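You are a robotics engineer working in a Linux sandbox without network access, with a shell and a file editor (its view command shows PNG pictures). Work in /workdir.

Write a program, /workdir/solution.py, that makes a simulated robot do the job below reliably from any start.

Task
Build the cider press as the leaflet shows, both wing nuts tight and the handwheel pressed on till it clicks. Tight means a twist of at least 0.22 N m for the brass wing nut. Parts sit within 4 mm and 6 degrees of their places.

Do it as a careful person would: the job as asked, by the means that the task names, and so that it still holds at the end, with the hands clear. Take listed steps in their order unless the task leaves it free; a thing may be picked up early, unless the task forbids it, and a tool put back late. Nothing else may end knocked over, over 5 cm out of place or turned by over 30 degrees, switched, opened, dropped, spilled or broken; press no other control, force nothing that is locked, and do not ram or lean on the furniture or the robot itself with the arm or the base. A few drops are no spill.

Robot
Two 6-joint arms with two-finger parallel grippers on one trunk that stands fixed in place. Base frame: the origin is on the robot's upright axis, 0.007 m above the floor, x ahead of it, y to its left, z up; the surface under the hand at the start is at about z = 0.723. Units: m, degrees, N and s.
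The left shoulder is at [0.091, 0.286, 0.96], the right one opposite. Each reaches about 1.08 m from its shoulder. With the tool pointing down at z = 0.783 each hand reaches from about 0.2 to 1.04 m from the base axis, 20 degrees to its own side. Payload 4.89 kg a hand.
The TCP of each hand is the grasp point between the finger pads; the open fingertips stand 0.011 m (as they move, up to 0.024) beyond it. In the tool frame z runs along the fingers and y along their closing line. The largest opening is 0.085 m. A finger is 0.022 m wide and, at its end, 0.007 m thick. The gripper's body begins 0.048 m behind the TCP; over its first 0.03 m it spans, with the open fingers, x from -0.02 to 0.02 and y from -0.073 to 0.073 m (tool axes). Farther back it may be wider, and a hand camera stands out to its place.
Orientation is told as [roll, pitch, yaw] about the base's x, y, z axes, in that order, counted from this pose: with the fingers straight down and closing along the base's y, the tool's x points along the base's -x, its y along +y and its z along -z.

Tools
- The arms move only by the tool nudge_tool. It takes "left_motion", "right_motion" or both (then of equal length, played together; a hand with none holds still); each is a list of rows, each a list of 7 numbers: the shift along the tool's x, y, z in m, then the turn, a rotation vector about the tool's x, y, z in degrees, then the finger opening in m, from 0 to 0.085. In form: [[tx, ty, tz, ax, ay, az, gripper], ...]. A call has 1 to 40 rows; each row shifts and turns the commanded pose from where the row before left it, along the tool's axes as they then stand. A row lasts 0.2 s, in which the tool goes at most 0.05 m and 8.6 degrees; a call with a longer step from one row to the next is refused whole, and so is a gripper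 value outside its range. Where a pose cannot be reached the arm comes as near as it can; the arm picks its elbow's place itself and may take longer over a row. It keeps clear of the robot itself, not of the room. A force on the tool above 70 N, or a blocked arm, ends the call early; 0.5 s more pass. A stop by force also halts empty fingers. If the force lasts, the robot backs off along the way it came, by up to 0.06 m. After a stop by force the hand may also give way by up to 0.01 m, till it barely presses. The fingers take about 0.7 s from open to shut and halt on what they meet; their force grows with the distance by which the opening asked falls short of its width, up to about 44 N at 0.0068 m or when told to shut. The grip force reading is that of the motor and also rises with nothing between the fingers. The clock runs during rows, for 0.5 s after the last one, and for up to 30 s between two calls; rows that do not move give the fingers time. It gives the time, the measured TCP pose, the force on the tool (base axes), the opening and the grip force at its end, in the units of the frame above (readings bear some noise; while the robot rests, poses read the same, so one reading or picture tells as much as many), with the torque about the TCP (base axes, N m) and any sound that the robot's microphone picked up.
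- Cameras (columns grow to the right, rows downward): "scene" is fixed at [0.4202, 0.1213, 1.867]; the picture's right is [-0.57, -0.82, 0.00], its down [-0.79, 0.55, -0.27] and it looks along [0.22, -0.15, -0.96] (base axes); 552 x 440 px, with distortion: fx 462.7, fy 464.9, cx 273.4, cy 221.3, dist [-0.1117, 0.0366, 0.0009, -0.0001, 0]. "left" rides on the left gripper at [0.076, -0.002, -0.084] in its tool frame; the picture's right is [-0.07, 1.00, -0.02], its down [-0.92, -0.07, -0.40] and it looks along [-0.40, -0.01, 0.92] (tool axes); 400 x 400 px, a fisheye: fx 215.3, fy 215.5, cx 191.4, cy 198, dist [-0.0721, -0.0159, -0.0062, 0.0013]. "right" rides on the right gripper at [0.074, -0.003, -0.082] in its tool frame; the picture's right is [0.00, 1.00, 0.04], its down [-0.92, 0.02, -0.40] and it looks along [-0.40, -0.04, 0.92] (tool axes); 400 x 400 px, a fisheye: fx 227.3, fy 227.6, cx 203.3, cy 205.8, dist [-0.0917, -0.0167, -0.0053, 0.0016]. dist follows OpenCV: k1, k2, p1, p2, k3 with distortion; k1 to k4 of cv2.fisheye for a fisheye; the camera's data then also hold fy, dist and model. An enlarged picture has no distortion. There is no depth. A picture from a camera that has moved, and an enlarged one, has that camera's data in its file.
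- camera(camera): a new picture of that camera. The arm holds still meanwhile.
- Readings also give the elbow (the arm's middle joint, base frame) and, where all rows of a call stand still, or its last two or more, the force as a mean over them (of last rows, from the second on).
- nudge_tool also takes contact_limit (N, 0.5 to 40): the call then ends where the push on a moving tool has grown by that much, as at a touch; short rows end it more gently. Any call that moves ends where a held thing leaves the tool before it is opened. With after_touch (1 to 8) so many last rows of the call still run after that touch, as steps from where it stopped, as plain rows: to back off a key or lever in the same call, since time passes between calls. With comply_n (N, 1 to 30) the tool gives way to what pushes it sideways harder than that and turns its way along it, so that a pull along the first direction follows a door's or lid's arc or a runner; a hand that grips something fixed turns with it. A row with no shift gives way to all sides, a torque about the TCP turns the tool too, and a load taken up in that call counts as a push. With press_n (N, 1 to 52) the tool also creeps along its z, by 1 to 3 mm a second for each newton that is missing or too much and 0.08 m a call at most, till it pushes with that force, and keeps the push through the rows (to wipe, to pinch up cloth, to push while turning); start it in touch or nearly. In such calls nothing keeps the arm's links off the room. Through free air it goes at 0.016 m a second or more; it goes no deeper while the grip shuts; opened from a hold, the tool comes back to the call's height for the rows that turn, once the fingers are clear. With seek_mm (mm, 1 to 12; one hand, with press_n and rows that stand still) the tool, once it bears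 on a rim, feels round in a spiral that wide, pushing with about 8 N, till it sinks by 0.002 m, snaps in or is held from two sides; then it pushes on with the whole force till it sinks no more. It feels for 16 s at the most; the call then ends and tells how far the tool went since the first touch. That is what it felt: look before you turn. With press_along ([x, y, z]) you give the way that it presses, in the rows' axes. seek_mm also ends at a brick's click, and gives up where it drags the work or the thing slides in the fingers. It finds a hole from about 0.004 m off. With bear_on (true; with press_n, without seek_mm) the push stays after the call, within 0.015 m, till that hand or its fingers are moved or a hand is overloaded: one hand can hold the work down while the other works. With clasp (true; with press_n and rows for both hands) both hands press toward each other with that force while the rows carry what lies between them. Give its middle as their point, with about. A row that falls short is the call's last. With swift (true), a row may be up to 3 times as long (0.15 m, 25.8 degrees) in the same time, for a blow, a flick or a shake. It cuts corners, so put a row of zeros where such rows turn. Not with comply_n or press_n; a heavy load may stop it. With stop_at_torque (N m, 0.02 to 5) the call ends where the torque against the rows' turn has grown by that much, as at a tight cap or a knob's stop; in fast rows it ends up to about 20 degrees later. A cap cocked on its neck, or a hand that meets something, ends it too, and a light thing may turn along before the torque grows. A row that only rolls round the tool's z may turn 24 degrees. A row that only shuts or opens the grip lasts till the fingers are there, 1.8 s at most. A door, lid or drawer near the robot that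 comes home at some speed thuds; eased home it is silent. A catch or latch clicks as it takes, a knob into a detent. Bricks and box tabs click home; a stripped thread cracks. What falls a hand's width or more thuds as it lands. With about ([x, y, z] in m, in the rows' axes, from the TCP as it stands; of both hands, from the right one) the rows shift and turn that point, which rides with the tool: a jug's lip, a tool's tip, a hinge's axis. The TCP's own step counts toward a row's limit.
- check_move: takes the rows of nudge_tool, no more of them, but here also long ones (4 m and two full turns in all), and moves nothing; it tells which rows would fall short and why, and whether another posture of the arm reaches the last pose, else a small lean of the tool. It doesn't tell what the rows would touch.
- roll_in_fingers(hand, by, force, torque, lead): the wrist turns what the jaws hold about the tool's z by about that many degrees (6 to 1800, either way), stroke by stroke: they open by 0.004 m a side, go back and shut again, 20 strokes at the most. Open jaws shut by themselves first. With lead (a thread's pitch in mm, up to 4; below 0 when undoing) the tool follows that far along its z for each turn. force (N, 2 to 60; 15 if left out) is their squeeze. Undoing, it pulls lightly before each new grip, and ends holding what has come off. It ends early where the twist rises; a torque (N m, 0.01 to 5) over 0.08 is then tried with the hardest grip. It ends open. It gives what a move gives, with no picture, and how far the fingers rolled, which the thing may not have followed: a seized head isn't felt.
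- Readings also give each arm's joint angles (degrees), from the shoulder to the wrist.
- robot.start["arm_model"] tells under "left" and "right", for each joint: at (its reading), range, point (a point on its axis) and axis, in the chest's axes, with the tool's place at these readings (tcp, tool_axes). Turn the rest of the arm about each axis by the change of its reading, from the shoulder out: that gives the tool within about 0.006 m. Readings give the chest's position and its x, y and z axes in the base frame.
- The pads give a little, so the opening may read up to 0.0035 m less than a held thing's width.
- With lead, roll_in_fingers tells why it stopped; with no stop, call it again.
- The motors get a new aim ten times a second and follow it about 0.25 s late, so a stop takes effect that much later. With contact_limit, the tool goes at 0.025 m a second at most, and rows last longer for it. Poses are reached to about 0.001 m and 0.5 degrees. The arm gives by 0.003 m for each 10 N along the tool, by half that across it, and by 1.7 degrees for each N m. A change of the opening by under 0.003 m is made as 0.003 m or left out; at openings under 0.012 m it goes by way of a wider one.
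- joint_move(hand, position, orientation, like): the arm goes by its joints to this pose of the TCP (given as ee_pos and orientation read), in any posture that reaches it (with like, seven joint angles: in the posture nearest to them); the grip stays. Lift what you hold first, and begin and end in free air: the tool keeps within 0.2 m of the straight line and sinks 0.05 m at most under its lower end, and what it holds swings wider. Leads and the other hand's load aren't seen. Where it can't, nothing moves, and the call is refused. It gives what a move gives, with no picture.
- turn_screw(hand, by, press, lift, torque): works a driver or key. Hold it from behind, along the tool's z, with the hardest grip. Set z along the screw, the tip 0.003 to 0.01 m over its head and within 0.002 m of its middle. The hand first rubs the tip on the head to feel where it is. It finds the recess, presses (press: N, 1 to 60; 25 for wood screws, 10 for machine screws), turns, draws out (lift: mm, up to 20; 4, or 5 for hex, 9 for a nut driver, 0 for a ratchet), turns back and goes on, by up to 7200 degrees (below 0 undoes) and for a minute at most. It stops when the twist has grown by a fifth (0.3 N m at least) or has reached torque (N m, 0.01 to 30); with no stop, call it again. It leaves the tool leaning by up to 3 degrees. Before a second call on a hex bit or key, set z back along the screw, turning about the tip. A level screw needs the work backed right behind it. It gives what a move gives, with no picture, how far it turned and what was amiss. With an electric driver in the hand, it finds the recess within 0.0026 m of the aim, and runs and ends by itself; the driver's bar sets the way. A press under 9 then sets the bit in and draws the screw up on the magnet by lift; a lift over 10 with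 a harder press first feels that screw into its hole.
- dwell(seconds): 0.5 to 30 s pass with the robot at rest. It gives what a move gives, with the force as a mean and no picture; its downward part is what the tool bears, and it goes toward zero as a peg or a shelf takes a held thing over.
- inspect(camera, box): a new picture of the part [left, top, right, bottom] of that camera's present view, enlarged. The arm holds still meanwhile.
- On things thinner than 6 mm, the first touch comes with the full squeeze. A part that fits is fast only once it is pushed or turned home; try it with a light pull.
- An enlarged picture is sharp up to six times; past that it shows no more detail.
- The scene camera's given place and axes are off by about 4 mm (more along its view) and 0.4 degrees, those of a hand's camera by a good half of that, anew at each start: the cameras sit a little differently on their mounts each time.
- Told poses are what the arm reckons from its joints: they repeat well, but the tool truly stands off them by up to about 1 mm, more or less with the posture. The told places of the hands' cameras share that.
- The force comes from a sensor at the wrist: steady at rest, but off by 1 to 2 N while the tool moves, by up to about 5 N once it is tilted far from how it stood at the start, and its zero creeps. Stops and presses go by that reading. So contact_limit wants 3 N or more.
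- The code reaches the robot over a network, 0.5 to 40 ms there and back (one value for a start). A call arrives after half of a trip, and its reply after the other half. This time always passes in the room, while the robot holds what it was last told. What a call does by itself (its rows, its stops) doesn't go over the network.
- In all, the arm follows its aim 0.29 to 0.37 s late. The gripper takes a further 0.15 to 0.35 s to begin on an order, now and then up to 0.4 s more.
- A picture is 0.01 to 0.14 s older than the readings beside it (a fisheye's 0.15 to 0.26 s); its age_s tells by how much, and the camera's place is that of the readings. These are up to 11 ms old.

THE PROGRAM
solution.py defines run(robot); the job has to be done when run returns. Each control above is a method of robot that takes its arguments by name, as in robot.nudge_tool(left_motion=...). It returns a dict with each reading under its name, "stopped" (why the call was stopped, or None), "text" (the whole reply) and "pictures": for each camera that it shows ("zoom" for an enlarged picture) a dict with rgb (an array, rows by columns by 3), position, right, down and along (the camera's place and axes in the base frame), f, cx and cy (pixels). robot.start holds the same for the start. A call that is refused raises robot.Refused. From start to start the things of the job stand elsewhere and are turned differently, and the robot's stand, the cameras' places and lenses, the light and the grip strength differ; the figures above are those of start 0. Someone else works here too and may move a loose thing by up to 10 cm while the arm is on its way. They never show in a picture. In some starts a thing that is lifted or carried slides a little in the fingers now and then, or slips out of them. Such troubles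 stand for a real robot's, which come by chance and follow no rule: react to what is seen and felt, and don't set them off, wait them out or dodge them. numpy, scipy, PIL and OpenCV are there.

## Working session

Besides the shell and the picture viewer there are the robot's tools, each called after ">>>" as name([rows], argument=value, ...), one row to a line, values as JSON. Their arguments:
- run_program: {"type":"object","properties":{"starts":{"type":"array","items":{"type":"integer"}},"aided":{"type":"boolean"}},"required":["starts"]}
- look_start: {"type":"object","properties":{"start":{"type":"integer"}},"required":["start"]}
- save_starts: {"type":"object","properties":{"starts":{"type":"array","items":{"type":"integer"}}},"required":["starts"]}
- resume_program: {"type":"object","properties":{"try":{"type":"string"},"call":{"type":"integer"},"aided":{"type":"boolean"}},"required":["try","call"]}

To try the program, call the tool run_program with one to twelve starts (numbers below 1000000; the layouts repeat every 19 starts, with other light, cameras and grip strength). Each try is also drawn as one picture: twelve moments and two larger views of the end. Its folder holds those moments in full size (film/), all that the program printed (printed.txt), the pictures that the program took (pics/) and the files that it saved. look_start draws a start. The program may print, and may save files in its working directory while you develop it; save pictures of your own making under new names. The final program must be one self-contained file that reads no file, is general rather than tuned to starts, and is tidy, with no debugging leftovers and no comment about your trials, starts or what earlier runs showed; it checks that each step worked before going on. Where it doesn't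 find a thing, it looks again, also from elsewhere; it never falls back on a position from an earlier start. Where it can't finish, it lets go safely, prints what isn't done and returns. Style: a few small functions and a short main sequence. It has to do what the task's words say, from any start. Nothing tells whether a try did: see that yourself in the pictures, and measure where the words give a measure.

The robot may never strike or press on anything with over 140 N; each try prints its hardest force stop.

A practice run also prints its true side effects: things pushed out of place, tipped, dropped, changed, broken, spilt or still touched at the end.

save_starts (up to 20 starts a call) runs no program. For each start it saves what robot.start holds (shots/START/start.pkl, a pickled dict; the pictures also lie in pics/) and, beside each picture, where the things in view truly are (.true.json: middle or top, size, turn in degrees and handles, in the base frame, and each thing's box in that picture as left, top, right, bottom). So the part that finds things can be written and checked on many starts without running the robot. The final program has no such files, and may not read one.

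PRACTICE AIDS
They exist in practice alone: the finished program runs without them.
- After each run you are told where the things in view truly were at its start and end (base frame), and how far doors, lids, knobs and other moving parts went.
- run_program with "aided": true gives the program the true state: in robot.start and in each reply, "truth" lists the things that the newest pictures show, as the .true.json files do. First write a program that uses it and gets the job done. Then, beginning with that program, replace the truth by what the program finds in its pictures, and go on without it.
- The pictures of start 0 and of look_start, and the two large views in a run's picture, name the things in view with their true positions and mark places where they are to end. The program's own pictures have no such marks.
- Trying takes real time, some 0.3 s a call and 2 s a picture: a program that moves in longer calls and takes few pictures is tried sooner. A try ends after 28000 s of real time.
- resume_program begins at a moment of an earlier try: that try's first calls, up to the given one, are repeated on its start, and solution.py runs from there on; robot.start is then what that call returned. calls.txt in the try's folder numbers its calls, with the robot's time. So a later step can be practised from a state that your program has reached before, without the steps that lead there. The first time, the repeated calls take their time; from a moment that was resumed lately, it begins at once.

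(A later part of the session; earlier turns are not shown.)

```bash
cd /workdir && cat src/30_arm.py src/40_press.py src/50_parts.py
```

```text
# ---------------------------------------------------------------- arms

DOWN = turn(180 * Y)
OPEN = 85
STRETCH = 811


def tip_depth(opening):
    """How far the fingertips stand beyond the TCP."""
    return np.sqrt(57.15 ** 2 - (opening / 2 - 5.7) ** 2) - 33


class Arm:
    def __init__(self, robot, name):
        self.robot, self.name = robot, name
        self.side = 1 if name == "left" else -1
        self.shoulder = np.array([60, 420 * self.side, 960])
        self.read(robot.start)
        self.aim, self.opening, self.held = self.at, min(self.width, OPEN), None
        self.home = shift([520, 480 * self.side, 1100]) @ DOWN
        self.lens = robot.start["pictures"][name]
        self.mount, self.fix = inv(self.at) @ View(self.lens).pose, np.eye(4)

    def read(self, reply):
        self.reply = reply
        self.at = shift(1000 * np.array(reply[self.name + "_ee_pos"]))
        self.at[:3, :3] = Rotation.from_euler("xyz", reply[self.name + "_orientation"], degrees=True).as_matrix()
        self.at = self.at @ DOWN
        self.force = np.array(reply[self.name + "_wrist_force"])
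        self.torque = np.array(reply[self.name + "_wrist_torque"])
        self.width = 1000 * reply[self.name + "_width"]

    @property
    def hand(self):
        return hand(round(self.width)).at(self.at)

    def load(self, pose):
        """The held part, were the hand at this pose."""
        if not self.held:
            raise Trouble(f"a part has slipped out of the {self.name} hand")
        return self.held.at(pose @ self.held.pose)

    def wrist(self, point, z):
        """The last wrist joint, the direction in which the wrist reaches it, and the normal of the arm's plane."""
        joint = point - 242 * z
        out = joint - self.shoulder
        askew = np.degrees(np.arcsin(np.minimum(134 / norm(out[..., :2], axis=-1), 1)))
        plane = polar(heading(out) + self.side * askew + 90)
        return joint, unit(np.cross(z, plane)), plane

    def stretch(self, pose):
        """The distance from the shoulder to the end of the forearm."""
        joint, outward, plane = self.wrist(pose[..., :3, 3], pose[..., :3, 2])
        return norm(np.cross(joint - 100 * outward - self.shoulder, plane), axis=-1)

    def bones(self, pose):
        """Points along the middle of the wrist and of the forearm's end."""
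        joint, outward, plane = self.wrist(pose[:3, 3], pose[:3, 2])
        bend = joint - 100 * outward
        forearm = bend - plane * dot(bend - self.shoulder, plane)
        chain = [apply(pose, -150 * Z), joint, bend, forearm, forearm + 0.25 * (self.shoulder + 200 * Z - forearm)]
        return np.vstack([spaced(a, b, 30) for a, b in zip(chain, chain[1:])])

    def posed(self, point, z, spin):
        return frame(point, z, -self.wrist(point, z)[1]) @ turn(spin * Z)

    def spin(self, pose):
        """The angle of the last joint."""
        outward = self.wrist(pose[..., :3, 3], pose[..., :3, 2])[1]
        return np.degrees(np.arctan2(dot(outward, pose[..., :3, 1]), -dot(outward, pose[..., :3, 0])))

    def ascent(self, pose, rise):
        """Poses from this one upward, drawn toward the shoulder where they would be out of reach."""
        inward = np.arange(0, 300, 3)[:, None] * unit((self.shoulder - pose[:3, 3]) * [1, 1, 0])
        shifts = spaced(0 * Z, rise * Z, 25)[:, None] + inward
        poses = np.tile(pose, shifts.shape[:2] + (1, 1))
        poses[..., :3, 3] += shifts
        return [row[within.argmax()] for row, within in zip(poses, self.stretch(poses) < STRETCH)]

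    def path(self, start, goal, pace):
        """Poses, a row apart, on a straight way that keeps the last joint within its range."""
        ends = np.array([np.r_[pose[:3, 3], pose[:3, 2], self.spin(pose)] for pose in (start, goal)])
        for count in range(int(norm(ends[1, :3] - ends[0, :3]) / pace) + 1, 1000):
            steps = np.linspace(*ends, count + 1)
            poses = [self.posed(s[:3], unit(s[3:6]), s[6]) for s in steps]
            if all(np.trace(a[:3, :3].T @ b[:3, :3]) > 1 + 2 * polar(8.3)[0] for a, b in zip(poses, poses[1:])):
                return poses[1:]

    def play(self, poses, **options):
        """Plays one row for each pose; returns why it was stopped, or None."""
        for first in range(0, len(poses), 40):
            batch = poses[first:first + 40]
            steps = [untwist(inv(a) @ b) for a, b in zip([self.aim] + batch, batch)]
            rows = [np.r_[step[:3] / 1000, step[3:], self.opening / 1000].tolist() for step in steps]
            self.read(self.robot.nudge_tool(**{self.name + "_motion": rows}, **options))
            self.aim = self.commanded(batch[-1])
            if "left the tool" in (self.reply["stopped"] or "") or self.width < 1:
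                self.held = None
            if self.reply["stopped"]:
                return self.reply["stopped"]

    def commanded(self, asked):
        """The pose from which the robot will count the next row."""
        if "row's line" in (self.reply["stopped"] or ""):
            way = unit(asked[:3, 3] - self.aim[:3, 3])
            return shift(way * (way @ (self.at - asked)[:3, 3])) @ asked
        miss = untwist(inv(asked) @ self.at)
        if self.reply["stopped"] or norm(miss[:3]) > 1.2 or norm(miss[3:]) > 0.5:
            return self.at
        return asked @ twist(0.3 * miss)

    def move(self, *goals, pace=45, rest=1, **options):
        poses = [self.aim]
        for goal in goals:
            poses += self.path(poses[-1], goal, pace)
        return self.play(poses[1:] + poses[-1:] * rest, **options)

    def go(self, *goals, **options):
        """Moves, and makes sure that the hand has arrived."""
        stopped = self.move(*goals, **options)
        if stopped or norm(untwist(inv(goals[-1]) @ self.at)) > 4:
            raise Trouble(f"the {self.name} hand didn't arrive ({stopped or 'out of reach'})")

    def roll(self, by, step, **options):
        return self.play([self.aim @ turn(a * Z) for a in spaced(0, by, step)[1:]], **options)

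    def grip(self, opening):
        self.opening = float(np.clip(opening, 0, OPEN))
        self.play([self.aim] * 2)

    def look(self, points, margin=5):
        """An enlarged view of these points from where the hand is."""
        return zoom(self.robot, self.name, self.lens, self.at @ self.mount @ self.fix, self.fix, points, margin)

    def viewpoint(self, target, distance, slant=0, aside=0, spin=0):
        """A pose from which the camera sees the target clear of the fingers; slanted more where reach is short."""
        for slant in range(slant, 70, 2):
            pose = turn(heading(target - self.shoulder) * Z) @ turn([aside, -slant, 0]) @ turn(spin * Z)
            eye = target + distance * pose[:3, 2]
            pose = shift(eye) @ pose @ turn(10 * Y) @ DOWN @ shift(-self.mount[:3, 3])
            if self.stretch(pose) < STRETCH - 10:
                break
        return pose


def zoom(robot, camera, lens, pose, fix, points, margin):
    pixels = project(lens, pose, points)
    pad = margin * lens["f"] / norm(points - pose[:3, 3], axis=1).max()
    size = np.array(np.shape(lens["rgb"])[1::-1])
    low = np.clip(pixels.min(0) - pad, 0.12 * size, 0.88 * size - 30)
    high = np.clip(pixels.max(0) + pad, low + 30, 0.88 * size)
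    return View(robot.inspect(camera=camera, box=np.r_[low, high].tolist())["pictures"]["zoom"], fix)


# ---------------------------------------------------------------- the press's base
# Sizes are those of a press with 100 mm staves; the press at hand is larger or smaller by its scale.
# The base's frame lies on the board under the ring's middle, with y toward the left post.

TRAY_FLOOR, RING_TOP, POST_OUT, POST_SHOULDER, POST_TIP = 18, 37, 109.5, 157, 183


def ring_outline():
    """The top edges of the twelve pockets and of the tray round them."""
    inner, near, far, outer, half = 46.3, 50.1, 60.4, 63.8, 10.8
    edges = [((outer, -17), (outer, 17), 4), ((inner, 12), (inner, -12), 4), ((near, -half), (near, half), 4),
             ((far, half), (far, -half), 4), ((near, half), (far, half), 2), ((far, -half), (near, -half), 2)]
    pocket = np.vstack([line([*a, 0], [*b, 0], count, 1) for a, b, count in edges])
    return np.vstack([moved(turn(a * Z), pocket) for a in range(15, 360, 30)] + [circle(77.3, -2.1, 48, -1)])


def pad_outline():
    """The edges of the open fingers' pads, in the tool's frame."""
    one = np.vstack([line([11, 43.87, 7], [11, 43.87, -24], 10, 1), line([11, 48.94, -24], [11, 48.94, 2], 10, 1),
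                     line([-8, 42.5, 11], [8, 42.5, 11], 10, 1), line([-11, 42.5, -22], [-11, 42.5, 7], 10, 1)])
    return np.vstack([one, one * [1, -1, 1, -1, 1, -1, 1]])


RING, PADS = ring_outline(), pad_outline()


def green_disc(views, grid):
    """Where the round green tray is on the grid."""
    step = norm(grid[1, 0] - grid[0, 0])
    radius = norm(ground(np.zeros(3), 96, step), axis=2)
    inside, around = radius < 80, (radius > 85) & (radius < 96)
    stencil = inside / inside.sum() - 0.4 * around / around.sum()
    scores = np.max([cv2.filter2D(green(v.sample(v.rgb, v.project(grid))), -1, stencil) for v in views], 0)
    score, cell = next(peaks(scores, 1, 1))
    if score < 0.5:
        raise Trouble("the press's base is not in sight")
    return grid[cell]


def survey_ring(arm, near, distance):
    """Corrects the hand camera's mount; returns the pose of the ring's top and the press's scale."""
    views = []
    for slant, aside, spin in ((35, 0, 0), (10, 25, 80), (10, -25, -80), (0, 0, 0)):
        arm.move(arm.viewpoint(near, distance + slant + abs(aside), slant, aside, spin), rest=2)
        if not views:
            arm.fix = arm.fix @ mount_by_pads(arm.look(apply(arm.at, PADS[:, :3])), arm.at)
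        views.insert(0, arm.look(near + 85 * polar(np.arange(0, 360, 30))))
    fix, ring, scale = calibrate(views, arm.look(apply(arm.at, PADS[:, :3])), arm.at, *rough_ring(views, near))
    arm.fix = arm.fix @ fix
    return ring, scale


def mount_by_pads(view, tool):
    outline_of = lambda x, v: moved(shift(-view.pose[:3, :3] @ x) @ tool, PADS)
    fits = [fit([view], outline_of, [3, 3, 3], (3, 2, 1.5, 1), start) for start in product((-4, 0, 4), repeat=3)]
    return shift(max(fits, key=lambda found: found[1])[0])


def rough_ring(views, near):
    """The ring as the first view shows it, at the depth and scale on which the other views agree."""
    grid = ground(green_disc(views[:1], ground(near, 120, 1.5)), 100, 1)
    _, ring = scan(edge_field(views[:1], grid), grid, RING, range(-15, 15, 2))[0]
    x, _ = fit(views[:1], lambda x, v: moved(ring @ twist(x), RING), [30, 30, 30, 0, 0, 30], (4, 3, 2, 1))
    ring = ring @ twist(x)
    ray = ring[:3, 3] - views[0].eye

    def agreement(scale):
        outline = moved(shift(ray * (scale - 1)) @ ring, scaled(scale, RING))
        return sum(fit([view], lambda x, v: moved(shift(x), outline), [1, 1, 1], (2.5, 1))[1][0] for view in views[1:])

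    scale = max(np.arange(0.9, 1.1, 0.008), key=agreement)
    return shift(ray * (scale - 1)) @ ring, scale


def calibrate(views, pads, tool, ring, scale):
    """Fits the error of the camera's mount, the ring's pose and the scale to the views of the ring and of the pads."""
    def outline_of(x, view):
        undo = view.pose @ inv(twist(x[:6])) @ inv(view.pose)
        if view is pads:
            return moved(undo @ tool @ twist(x[13:19]), PADS)
        wander = x[19:].reshape(-1, 3)[views.index(view)]
        return moved(undo @ shift(wander) @ ring @ twist(x[6:12]), scaled(scale + x[12], RING))

    spread = np.r_[[1] * 3, [0.25] * 3, 10, 10, 10, 0, 0, 5, 0.03, [0.1] * 3, [0.05] * 3, [0.25] * 12]
    x, shares = fit(views + [pads], outline_of, spread, (3, 2, 1.5, 1, 0.7))
    if min(shares) < 0.55:
        raise Trouble("the press's base can't be made out")
    return twist(x[:6]), ring @ twist(x[6:12]), scale + x[12]


def make_base(scale):
    posts = [Tube(0, radius, low, high, y) for y in (-POST_OUT, POST_OUT)
             for radius, low, high in ((7, 24, POST_SHOULDER), (4, POST_SHOULDER, POST_TIP))]
    tray = [Tube(0, 82, 10, TRAY_FLOOR), Tube(77.5, 82, 0, 34.8), Tube(47, 65, TRAY_FLOOR, RING_TOP - 0.1),
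            box((-22, 22), (-128, 128), (0, TRAY_FLOOR)), box((-112, -80), (-9, 9), (0, 25))]
    return Shape(scale, posts, [moved(shift(RING_TOP * Z), RING)], tray)


def make_table(scale):
    """The board with its rails, the table under it, and the leaflet and the can behind it, in the base's frame."""
    rails = [box((x - 2.7, x + 2.7), ys, (0, 10)) for x in (-74, -57, -16.5, 0.5) for ys in ((178, 330), (-330, -178))]
    return Shape(scale, rails + [box((-112, 200), (-419, 419), (-12, 0)), box((-165, 600), (-800, 800), (-60, -12)),
                                 Slab([(232, -12), (600, -12), (600, 300), (300, 300)], (-800, 300))])


# ---------------------------------------------------------------- the loose parts

Grip = namedtuple("Grip", "pose width opening cost firm")
Rest = namedtuple("Rest", "pose level odd")
UPRIGHT, ON_SIDE, ON_EDGE, UPSIDE_DOWN = np.eye(4), turn(90 * X), turn(90 * Y), turn(180 * X)
ROUND, HALVES = [turn(a * Z) for a in range(0, 360, 15)], [UPRIGHT, turn(180 * Z)]
PAD_CORNERS = [(depth, aside) for depth in (2.5, 4, 6) for aside in (0, -4.5, 4.5, -7, 7, -8.5, 8.5)]


class Part(Shape):
    """A kind of part: the turns that leave it alike, how deep it goes into its seat, how it lies and is gripped."""

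    def __init__(self, name, turns, entry, *shape):
        super().__init__(*shape)
        self.name, self.turns, self.entry = name, np.array(turns), entry * self.scale
        self.rests, self.grips, self.landings = [], [], [UPRIGHT]

    def lies(self, orientation, level, odd=False):
        """It may lie like this (odd: after a fall), with its plainest edges at this level."""
        self.rests.append(Rest(self.floored(orientation), level * self.scale, odd))
        return self

    def floored(self, orientation):
        low = apply(orientation, self.points)[:, 2].min()
        return shift(-apply(orientation, self.centre) * [1, 1, 0] - low * Z) @ orientation

    def gripped(self, point, closing, width, places, leans, cost=0, firm=True):
        """It may be gripped at this point, at these places on the pads (from the tip, from the middle line)."""
        width, across = width * self.scale, np.cross(closing, Z - 1e-3 * X)
        contact = frame(self.scale * np.array(point), np.cross(across, closing), across)
        for (depth, aside), lean, flip, spare in product(places, leans, HALVES, (12, 7)):
            pose = contact @ turn(lean * Y) @ shift([aside, 0, tip_depth(width) - depth]) @ flip @ DOWN
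            doubt = 12 / depth + 12 / (11 - abs(aside)) + 25 / spare
            self.grips.append(Grip(pose, round(width), round(width) + spare, cost + doubt, firm))
        return self


def make_hoop(scale):
    part = Part("black foot hoop", ROUND, 19, scale, [Tube(68, 70.4, 0, 32.4)]).lies(UPRIGHT, 32)
    part.gripped((0, 69.2, 29), Y, 3, [(7.5, 0), (5.5, 0), (3.5, 0)], range(-20, 21, 10))
    return part.gripped((0, 69.2, 22), Y, 3, [(10, 0)], range(-50, 51, 10), firm=False)


def make_plate(scale):
    grooves = [circle(r, 6, int(r)) for r in (15.55, 17.55, 25, 27.05, 34.55, 36.5)]
    part = Part("drain plate", ROUND, 19, scale, [Tube(0, 44.7, 0, 6), Tube(0, 7.5, 6, 25.3)], grooves)
    return part.lies(UPRIGHT, 6).gripped((0, 0, 19), Y, 15, [(10, 0), (7, 0), (4, 0)], range(-50, 51, 10))


def make_stave(scale):
    turns = HALVES + [shift(100 * scale * Z) @ UPSIDE_DOWN @ half for half in HALVES]
    part = Part("oak stave", turns, 19, scale, [box((-10.3, 10.3), (-4.6, 4.6), (0.2, 99.8))])
    part.lies(UPRIGHT, 100).lies(ON_SIDE, 9, odd=True).lies(ON_EDGE, 21, odd=True)
    for closing, width, cost in ((Y, 9.6, 0), (X, 21, 2)):
        part.gripped((0, 0, 88), closing, width, [(21, 0), (8, 0)], range(-40, 41, 5), cost)
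        part.gripped((0, 0, 97), closing, width, [(2.5, 0)], [0], cost)
        for height in (85, 65):
            part.gripped((0, 0, height), closing, width, PAD_CORNERS, (-90, -60, -45, 45, 60, 90), cost + 100 / height)
    return part


def make_top_hoop(scale):
    part = Part("steel top hoop", ROUND, 13.4, scale, [Tube(62.8, 65.6, 0, 16.1), Tube(49.3, 65.6, 13.4, 16.1)])
    return part.lies(UPRIGHT, 16).gripped((0, 57, 14.7), Y, 16.8, [(10.7, 0), (7, 0)], range(-50, 51, 10))


def make_beam(scale):
    solids = [box((-123.5, 123.5), (-13.3, 13.3), (31.2, 45.7)), Tube(0, 44, 0, 8), Tube(0, 7.5, 70, 77),
              Tube(0, 4.3, 77, 88)]
    holes = [moved(shift(x * X), circle(4.5, 45.7, 14)) for x in (-POST_OUT, POST_OUT)]
    part = Part("screw beam", HALVES, 26, scale, solids, holes, [Tube(0, 13, 45.7, 55), Tube(0, 5.5, 8, 70)])
    part.lies(UPRIGHT, 46).gripped((0, 0, 40), Y, 26.6, [(10, 0)], range(-40, 41, 10))
    for a in range(0, 180, 15):
        part.gripped((0, 0, 73.5), polar(a), 15, [(7, 0)], range(-60, 61, 5), 10)
    return part


def make_nut(scale):
    wing = [(8.5, 3), (15, 5.6), (20, 15.3), (18, 21), (11.5, 20.3), (6.3, 11)]
    solids = [Tube(4, 9, 0, 11), Slab(wing, (-2, 2)), Slab([(-x, z) for x, z in wing[::-1]], (-2, 2))]
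    part = Part("wing nut", HALVES, 4.5, scale, solids).lies(UPRIGHT, 15).lies(ON_SIDE, 11)
    part.gripped((0, 0, 16), Y, 4, [(4, 0)], [0])
    for roll, low in ((0, 0), (-14, 2), (14, 2)):
        part.gripped((0, low, 15.3), polar(roll), 40, PAD_CORNERS, range(0, 151, 10), firm=False)
    for side in (1, -1):
        part.gripped((14.6 * side, 0, 15.7), (0.882, 0, -0.471 * side), 10.1, PAD_CORNERS, range(0, 151, 10), 3, False)
    part.landings.append(part.floored(turn(20 * X)))
    return part.gripped((0, 0, 10), Z, 20, [(4, 0), (6, 0)], range(40, 141, 10), 6, False)


def make_wheel(scale):
    solids = [Tube(22, 27.5, 14, 25), Tube(0, 22, 14, 20), Tube(0, 6.8, 20, 24), Tube(0, 11, 0, 14)]
    part = Part("handwheel", ROUND, 11, scale, solids).lies(UPRIGHT, 24)
    return part.gripped((0, 0, 19.5), Y, 55, [(10, 0), (5, 0)], range(-60, 61, 10))
```

```bash
cd /workdir && cat src/55_find.py src/60_plan.py
```

```text
# ---------------------------------------------------------------- finding things

Sighting = namedtuple("Sighting", "part score odd")
ABOVE = namedtuple("Camera", "eye")(2000 * Z)


class Bench:
    """What is known of the work place: the table, the press as far as it is built, and the loose parts."""

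    def __init__(self, robot):
        self.arms = [Arm(robot, "left"), Arm(robot, "right")]
        self.robot, self.table, self.base, self.built, self.loose = robot, None, None, [], []

    def things(self, but=None):
        return [thing for thing in [self.base] + self.built + self.loose if thing is not but]

    def cover(self, but=None):
        """All that may hide a thing from a camera."""
        return self.things(but) + [arm.hand for arm in self.arms]

    def carried(self, pose):
        """The built parts, were the base at this pose."""
        return [part.at(pose @ inv(self.base.pose) @ part.pose) for part in self.built]

    def nearer(self, point):
        return min(self.arms, key=lambda arm: norm(arm.shoulder - point))

    def other(self, arm):
        return self.arms[arm is self.arms[0]]


def survey(bench):
    """Finds the press's base, and with it the board on which it stands."""
    for arm in bench.arms:
        arm.move(arm.home)
    scene = View(bench.robot.camera(camera="scene")["pictures"]["scene"])
    near, found = green_disc([scene], ground(np.array([800, 50, 778]), [300, 500], 3)), []
    for arm in bench.arms:
        ring, scale = survey_ring(arm, near, 360)
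        found.append([*untwist(ring @ shift(-RING_TOP * scale * Z)), scale])
        arm.move(arm.home)
    *place, scale = np.mean(found, 0)
    bench.base, bench.table = make_base(scale).at(twist(place)), make_table(scale).at(twist(place))


def look_twice(bench, points, distance, aside):
    """Two views of these points from above, one from either side."""
    middle = points.mean(0)
    arm, views = call(bench, middle), []
    arm.opening = OPEN
    for way in (1, -1):
        travel(bench, arm, arm.viewpoint(middle, distance, 8, way * aside, -heading(middle - arm.shoulder)))
        views.append(arm.look(points, 12))
    return views


def sweep(bench, kinds):
    """Looks over the whole table for parts of these kinds (a kind is listed once for each part)."""
    views = []
    for y, x in product((440, 230, 0, -230, -440), (-60, 140)):
        views += look_twice(bench, ground(apply(bench.table.pose, [x, y, 50]), [95, 110], 5).reshape(-1, 3), 380, 13)
    relocate(bench, seeing(views, bench.base, 0.1))
    grid = ground(apply(bench.table.pose, 35 * X), [260, 560], 1.5)
    found = [sighting for kind in dict.fromkeys(kinds) for rest, floor in product(kind.rests, (0, -11))
             for sighting in sightings(bench, kind, rest, views, grid + floor * Z, kinds.count(kind) + 4)]
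    sort_out(bench, kinds, found)
    for kind in dict.fromkeys(kinds):
        if sum(part.support > 0.5 for part in named(bench.loose, kind.name)) < kinds.count(kind):
            found += [tumbled(bench, hint, seeing(views, hint)) for hint in hints(bench, kind, found)]
    sort_out(bench, kinds, found)


def seeing(views, thing, share=0.4):
    return [view for view in views if view.share(thing.cloud) > share]


def relocate(bench, views):
    """Finds the press again, wherever it may have been pushed."""
    base, level = bench.base, RING_TOP * bench.base.scale * Z
    grid, yaws = ground(apply(base.pose, level), 200, 1.5), heading(base.pose[:3, 0]) + np.arange(-14, 15, 2)
    _, ring = scan(edge_field(views, grid), grid, scaled(base.scale, RING), yaws)[0]
    found = [base.at(pose).refined(views, [3, 3, 0, 0, 0, 2], (4, 3, 2), bench.carried(pose))
             for pose in (base.pose, ring @ shift(-level))]
    base = max(found, key=lambda base: base.support)
    bench.base, bench.built = base, bench.carried(base.pose)


def sightings(bench, kind, rest, views, grid, count):
    """Where the views show something like the part lying this way on the grid."""
    level, grid = shift(-rest.level * Z) @ rest.pose, grid + rest.level * Z
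    outline = kind.at(level).outline(ABOVE)
    outline = outline[abs(outline[:, 2]) < 8]
    alike = sum(angle(rest.pose[2, :3], rest.pose[2, :3] @ t[:3, :3]) < 1 for t in kind.turns)
    yaws = [0] if alike == len(ROUND) else np.arange(0, 360 / alike, 220 / norm(outline[:, :2], axis=1).max())
    for score, pose in scan(edge_field(views, grid), grid, outline, yaws, count):
        part = kind.at(pose @ level)
        part = part.refined(seeing(views, part), [3, 3, 5, 8, 8, 8], (5, 4, 3, 2, 1.5), [bench.base] + bench.built)
        if -6 < bench.table.gap(part.cloud, 60).min() < 60:
            yield Sighting(part, score, rest.odd)


def sort_out(bench, kinds, found):
    """Takes the best sightings that don't stand in each other as the loose parts."""
    bench.loose = []
    for part, score, odd in sorted(found, key=lambda s: 0.1 * s.odd - s.part.support - 0.25 * s.score):
        if score > 0.35 and part.support > 0.45 and len(named(bench.loose, part.name)) < len(named(kinds, part.name)):
            if not any(clash(part, thing) for thing in bench.things() + [bench.table] * odd):
                bench.loose.append(part)


def hints(bench, kind, found):
    """Poor sightings of this kind, in places where no well seen part lies."""
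    known, places = [part for part in bench.loose if part.support > 0.5], []
    for part, _, _ in sorted(found, key=lambda sighting: -sighting.score):
        if part.name == kind.name and all(thing.gap(part.cloud).mean() > 10 for thing in known + places):
            places.append(part)
    return places[:5]


def tumbled(bench, hint, views):
    """A sighting of the part lying any way up near the hint."""
    size, found = norm(hint.half), [Sighting(hint, 0, True)]
    grid = ground(np.zeros(3), 1.8 * size, size / 30)
    rolls = [0] if len(hint.turns) == len(ROUND) else range(0, 180, 20)
    lies = [turn(tip * X) @ turn(roll * Z) @ shift(-hint.centre) for tip in range(10, 180, 20) for roll in rolls]
    outlines = [hint.at(lie).outline(ABOVE) for lie in lies]
    for view in sorted(views, key=lambda view: -view.share(hint.middle + grid.reshape(-1, 3)))[:2]:
        plane = frame(hint.middle, view.eye - hint.middle, X)
        field = edge_field([view], apply(plane, grid))
        guesses = [(*scan(field, grid, outline, range(0, 360, 10))[0], lie) for outline, lie in zip(outlines, lies)]
        for score, pose, lie in sorted(guesses, key=lambda guess: -guess[0])[:6]:
            found.append(Sighting(in_depth(bench, hint.at(plane @ pose @ lie), view, views), score, True))
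    return max(found, key=lambda sighting: sighting.part.support)


def in_depth(bench, part, view, views):
    """Moves a part that one view shows along its line of sight till the other views show it too."""
    press = [bench.base] + bench.built
    part = part.refined([view], [3, 3, 3, 8, 8, 8], (3, 2), press)
    outlines = [(v, part.outline(v)) for v in views]
    lifts = [shift(way * unit(view.eye - part.middle)) for way in range(-20, 41, 2)]
    lift = max(lifts, key=lambda lift: sum(support(v, moved(lift, outline), 1) for v, outline in outlines))
    return part.at(lift @ part.pose).refined(views, [3, 3, 5, 12, 12, 12], (3, 3, 2, 1.5), press)


def named(parts, name):
    return [part for part in parts if part.name == name]


def clash(part, thing):
    return (np.mean(thing.gap(part.cloud + 3 * Z) < 0.5) > 0.2 or np.sum(part.gap(thing.cloud - 3 * Z) < -1.5) > 10
            or norm(part.middle - thing.middle) < 1.8 * part.half.min())


def examine(bench, part):
    """Takes a closer look at a loose part."""
    views = look_twice(bench, part.cloud, 260, 22)
    seen = part.refined(views, [3, 3, 3, 8, 8, 8], (4, 3, 2, 1.5), bench.cover(part) + [bench.table])
    if seen.support < 0.4:
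        raise Trouble(f"the {part.name} isn't where it was")
    bench.loose[bench.loose.index(part)] = seen
    return seen


# ---------------------------------------------------------------- planning

Move = namedtuple("Move", "cost arm grip part start goal")
BACK = shift(-60 * Z)
SPARE_SPOTS = (-70, 135), (-60, 375), (65, 150), (65, 240), (65, 330), (130, 270)


class Room:
    """The free room between the things on the table."""

    def __init__(self, bench, but=None):
        self.table, self.points = bench.table, np.vstack([thing.cloud for thing in bench.things(but)])
        self.tree = cKDTree(self.points)

    def gap(self, points):
        return min(self.tree.query(points, distance_upper_bound=80)[0].min(), self.table.gap(points, 80).min())

    def clearance(self, arm, pose, opening):
        fingers, camera = hand(opening).at(pose), CAMERA.at(pose)
        return min(self.table.gap(fingers.cloud).min() + 1.5, fingers.gap(self.points).min(),
                   self.table.gap(camera.cloud).min() - 5, camera.gap(self.points).min() - 5,
                   self.gap(arm.bones(pose)) - 55)

    def clearances(self, arm, part, grip):
        """Those met as the open hand comes to the part, and as the shut one rises with it."""
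        pose = part.pose @ grip.pose
        for back in range(0, 61, 15):
            yield self.clearance(arm, pose @ shift(-back * Z), grip.opening)
            yield 8 * hand(grip.opening).at(pose @ shift(-back * Z)).gap(part.cloud).min()
        for raised in arm.ascent(pose, 125):
            yield self.clearance(arm, raised, grip.width) + 2
            if norm(raised[:2, 3] - pose[:2, 3]) > 1:
                yield self.gap(part.at(raised @ inv(grip.pose)).cloud)

    def lets_pass(self, arm, pose):
        opening = round(arm.width if arm.held else arm.opening)
        return self.clearance(arm, pose, opening) > 15 and (not arm.held or self.gap(arm.load(pose).cloud) > 15)


def travel(bench, arm, goal):
    """Takes the hand up, across at a height where the way is free, and down to the goal."""
    if norm(untwist(inv(goal) @ arm.at)) < 2:
        return
    room = Room(bench)
    for height in max(arm.aim[2, 3], goal[2, 3]) + np.arange(0, 300, 20):
        up, down = (arm.ascent(pose, height - pose[2, 3]) for pose in (arm.aim, goal))
        if all(room.lets_pass(arm, pose) for pose in up[-1:] + arm.path(up[-1], down[-1], 25)):
            break
    arm.go(*up, up[-1], down[-1], *down[::-1], rest=2)


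def call(bench, point):
    """The arm that is nearer to the point; the other one makes way."""
    idle = bench.other(bench.nearer(point))
    travel(bench, idle, idle.home)
    return bench.other(idle)


def awkwardness(arm, poses, lift):
    """What it costs to bring the hand to these poses and to lift it straight up from there."""
    tilt, spin = angle(poses[..., :3, 2], -Z), abs(arm.spin(poses))
    stretch = np.max([arm.stretch(p) for p in (poses, shift(lift * Z) @ poses)], 0)
    cost = tilt / 10 + (tilt / 30) ** 2 + (spin / 120) ** 2 + np.maximum(stretch - 780, 0) / 10
    return np.where((tilt < 72) & (spin < 165) & (stretch < STRETCH), cost, np.inf)


def best_end(room, arm, part, grip, poses, costs, limit):
    """Of these poses of the part, the one at which the hand has the easiest time: (cost, pose)."""
    best = limit, None
    for index in np.argsort(costs):
        if costs[index] >= best[0]:
            break
        cost = 0
        for clearance in room.clearances(arm, part.at(poses[index]), grip):
            cost = max(cost, costs[index] + np.interp(clearance, [-1, 1.5, 2, 3, 6], [120, 30, 4, 2, 0]))
            if cost >= best[0]:
                break
        else:
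            best = cost, poses[index]
    return best


def best_move(bench, parts, grips, goals, limit):
    """The easiest way to bring one of these like parts to one of the goals (pose, cost) in a single grip, or None."""
    best, kind = Move(limit, *[None] * 5), parts[0]
    holds, doubts = np.array([[grip.pose] for grip in grips]), np.array([[grip.cost] for grip in grips])
    ends, tolls = map(np.array, zip(*[(pose @ alike, cost) for pose, cost in goals for alike in kind.turns]))
    rooms, options = {part: Room(bench, part) for part in parts + [None]}, []
    placing = cache(lambda arm, g: awkwardness(arm, ends @ holds[g], kind.entry + 8) + tolls)
    best_goal = cache(lambda arm, g: best_end(rooms[None], arm, kind, grips[g], ends, placing(arm, g), best.cost))
    for part, arm in product(parts, bench.arms):
        way = norm(part.middle - ends[tolls.argmin(), :3, 3]) / 100
        taking = awkwardness(arm, part.pose @ kind.turns @ holds, 30) + doubts + way
        options += [(taking[g].min() + placing(arm, g).min(), part, arm, g, taking[g])
                    for g in np.flatnonzero(taking.min(1) < np.inf)]
    for least, part, arm, g, taking in sorted(options, key=lambda option: option[0]):
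        if least + 1 >= best.cost:
            break
        cost, start = best_end(rooms[part], arm, kind, grips[g], part.pose @ kind.turns, taking, best.cost)
        if cost < best.cost and cost + best_goal(arm, g)[0] < best.cost:
            best = Move(cost + best_goal(arm, g)[0], arm, grips[g], part, start, best_goal(arm, g)[1])
    return best if best.arm else None


def spare_places(bench, kind, lie):
    """Poses in which a part could be put down on a free spot of the board."""
    room = Room(bench)
    spots = [(x, side * y, 0) for x, y in SPARE_SPOTS for side in (1, -1)]
    yaws = [0] if len(kind.turns) == len(ROUND) else range(-165, 180, 30)
    parts = [kind.at(bench.table.pose @ shift(spot) @ turn(yaw * Z) @ lie) for spot, yaw in product(spots, yaws)]
    return [part.pose for part in parts
            if room.tree.query(part.cloud)[0].min() > 12 and room.table.gap(part.cloud + Z).min() > 0]


def onward(bench, kind, start, goal):
    """About what it costs to bring a part from there to the goal with a firm grip."""
    holds = np.array([[grip.pose] for grip in kind.grips if grip.firm and grip.cost < 12])
    return min(sum(awkwardness(arm, pose @ kind.turns @ holds, 30).min(1) for pose in (start, goal)).min()
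               for arm in bench.arms)


def detours(bench, kind, goal):
    """Places to put a part down on its way to the goal, with their costs: first upright ones, then lying ones."""
    yield [(pose, 2 * onward(bench, kind, pose @ inv(landing), goal))
           for landing in kind.landings for pose in spare_places(bench, kind, landing)]
    yield [(pose, norm(pose[:3, 3] - goal[:3, 3]) / 100 + 4 * pose[0, 2] + 4)
           for rest in kind.rests[1:] for pose in spare_places(bench, kind, rest.pose)]


def plan(bench, parts, goal):
    """The next move toward the goal, and whether it gets there or only to a place from which another grip can."""
    parts = sorted(parts, key=lambda part: norm(part.middle - goal[:3, 3]))
    for limit in (35, 120):
        if move := best_move(bench, parts, [grip for grip in parts[0].grips if grip.firm], [(goal, 0)], limit):
            return move, True
        for part in parts:
            for places in filter(None, detours(bench, part, goal)):
                if move := best_move(bench, [part], part.grips, places, limit):
                    return move, False
    raise Trouble(f"no hand can get at the {parts[0].name}")


def way_out(bench, move):
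    """The move, turned aside to a spare place or else back to where the part came from."""
    poses = np.array([pose @ alike for pose in spare_places(bench, move.part, UPRIGHT) for alike in move.part.turns]
                     + [move.start])
    costs = awkwardness(move.arm, poses @ move.grip.pose, 30) + 20 * (np.arange(len(poses)) == len(poses) - 1)
    return move._replace(goal=best_end(Room(bench), move.arm, move.part, move.grip, poses, costs, np.inf)[1])
```

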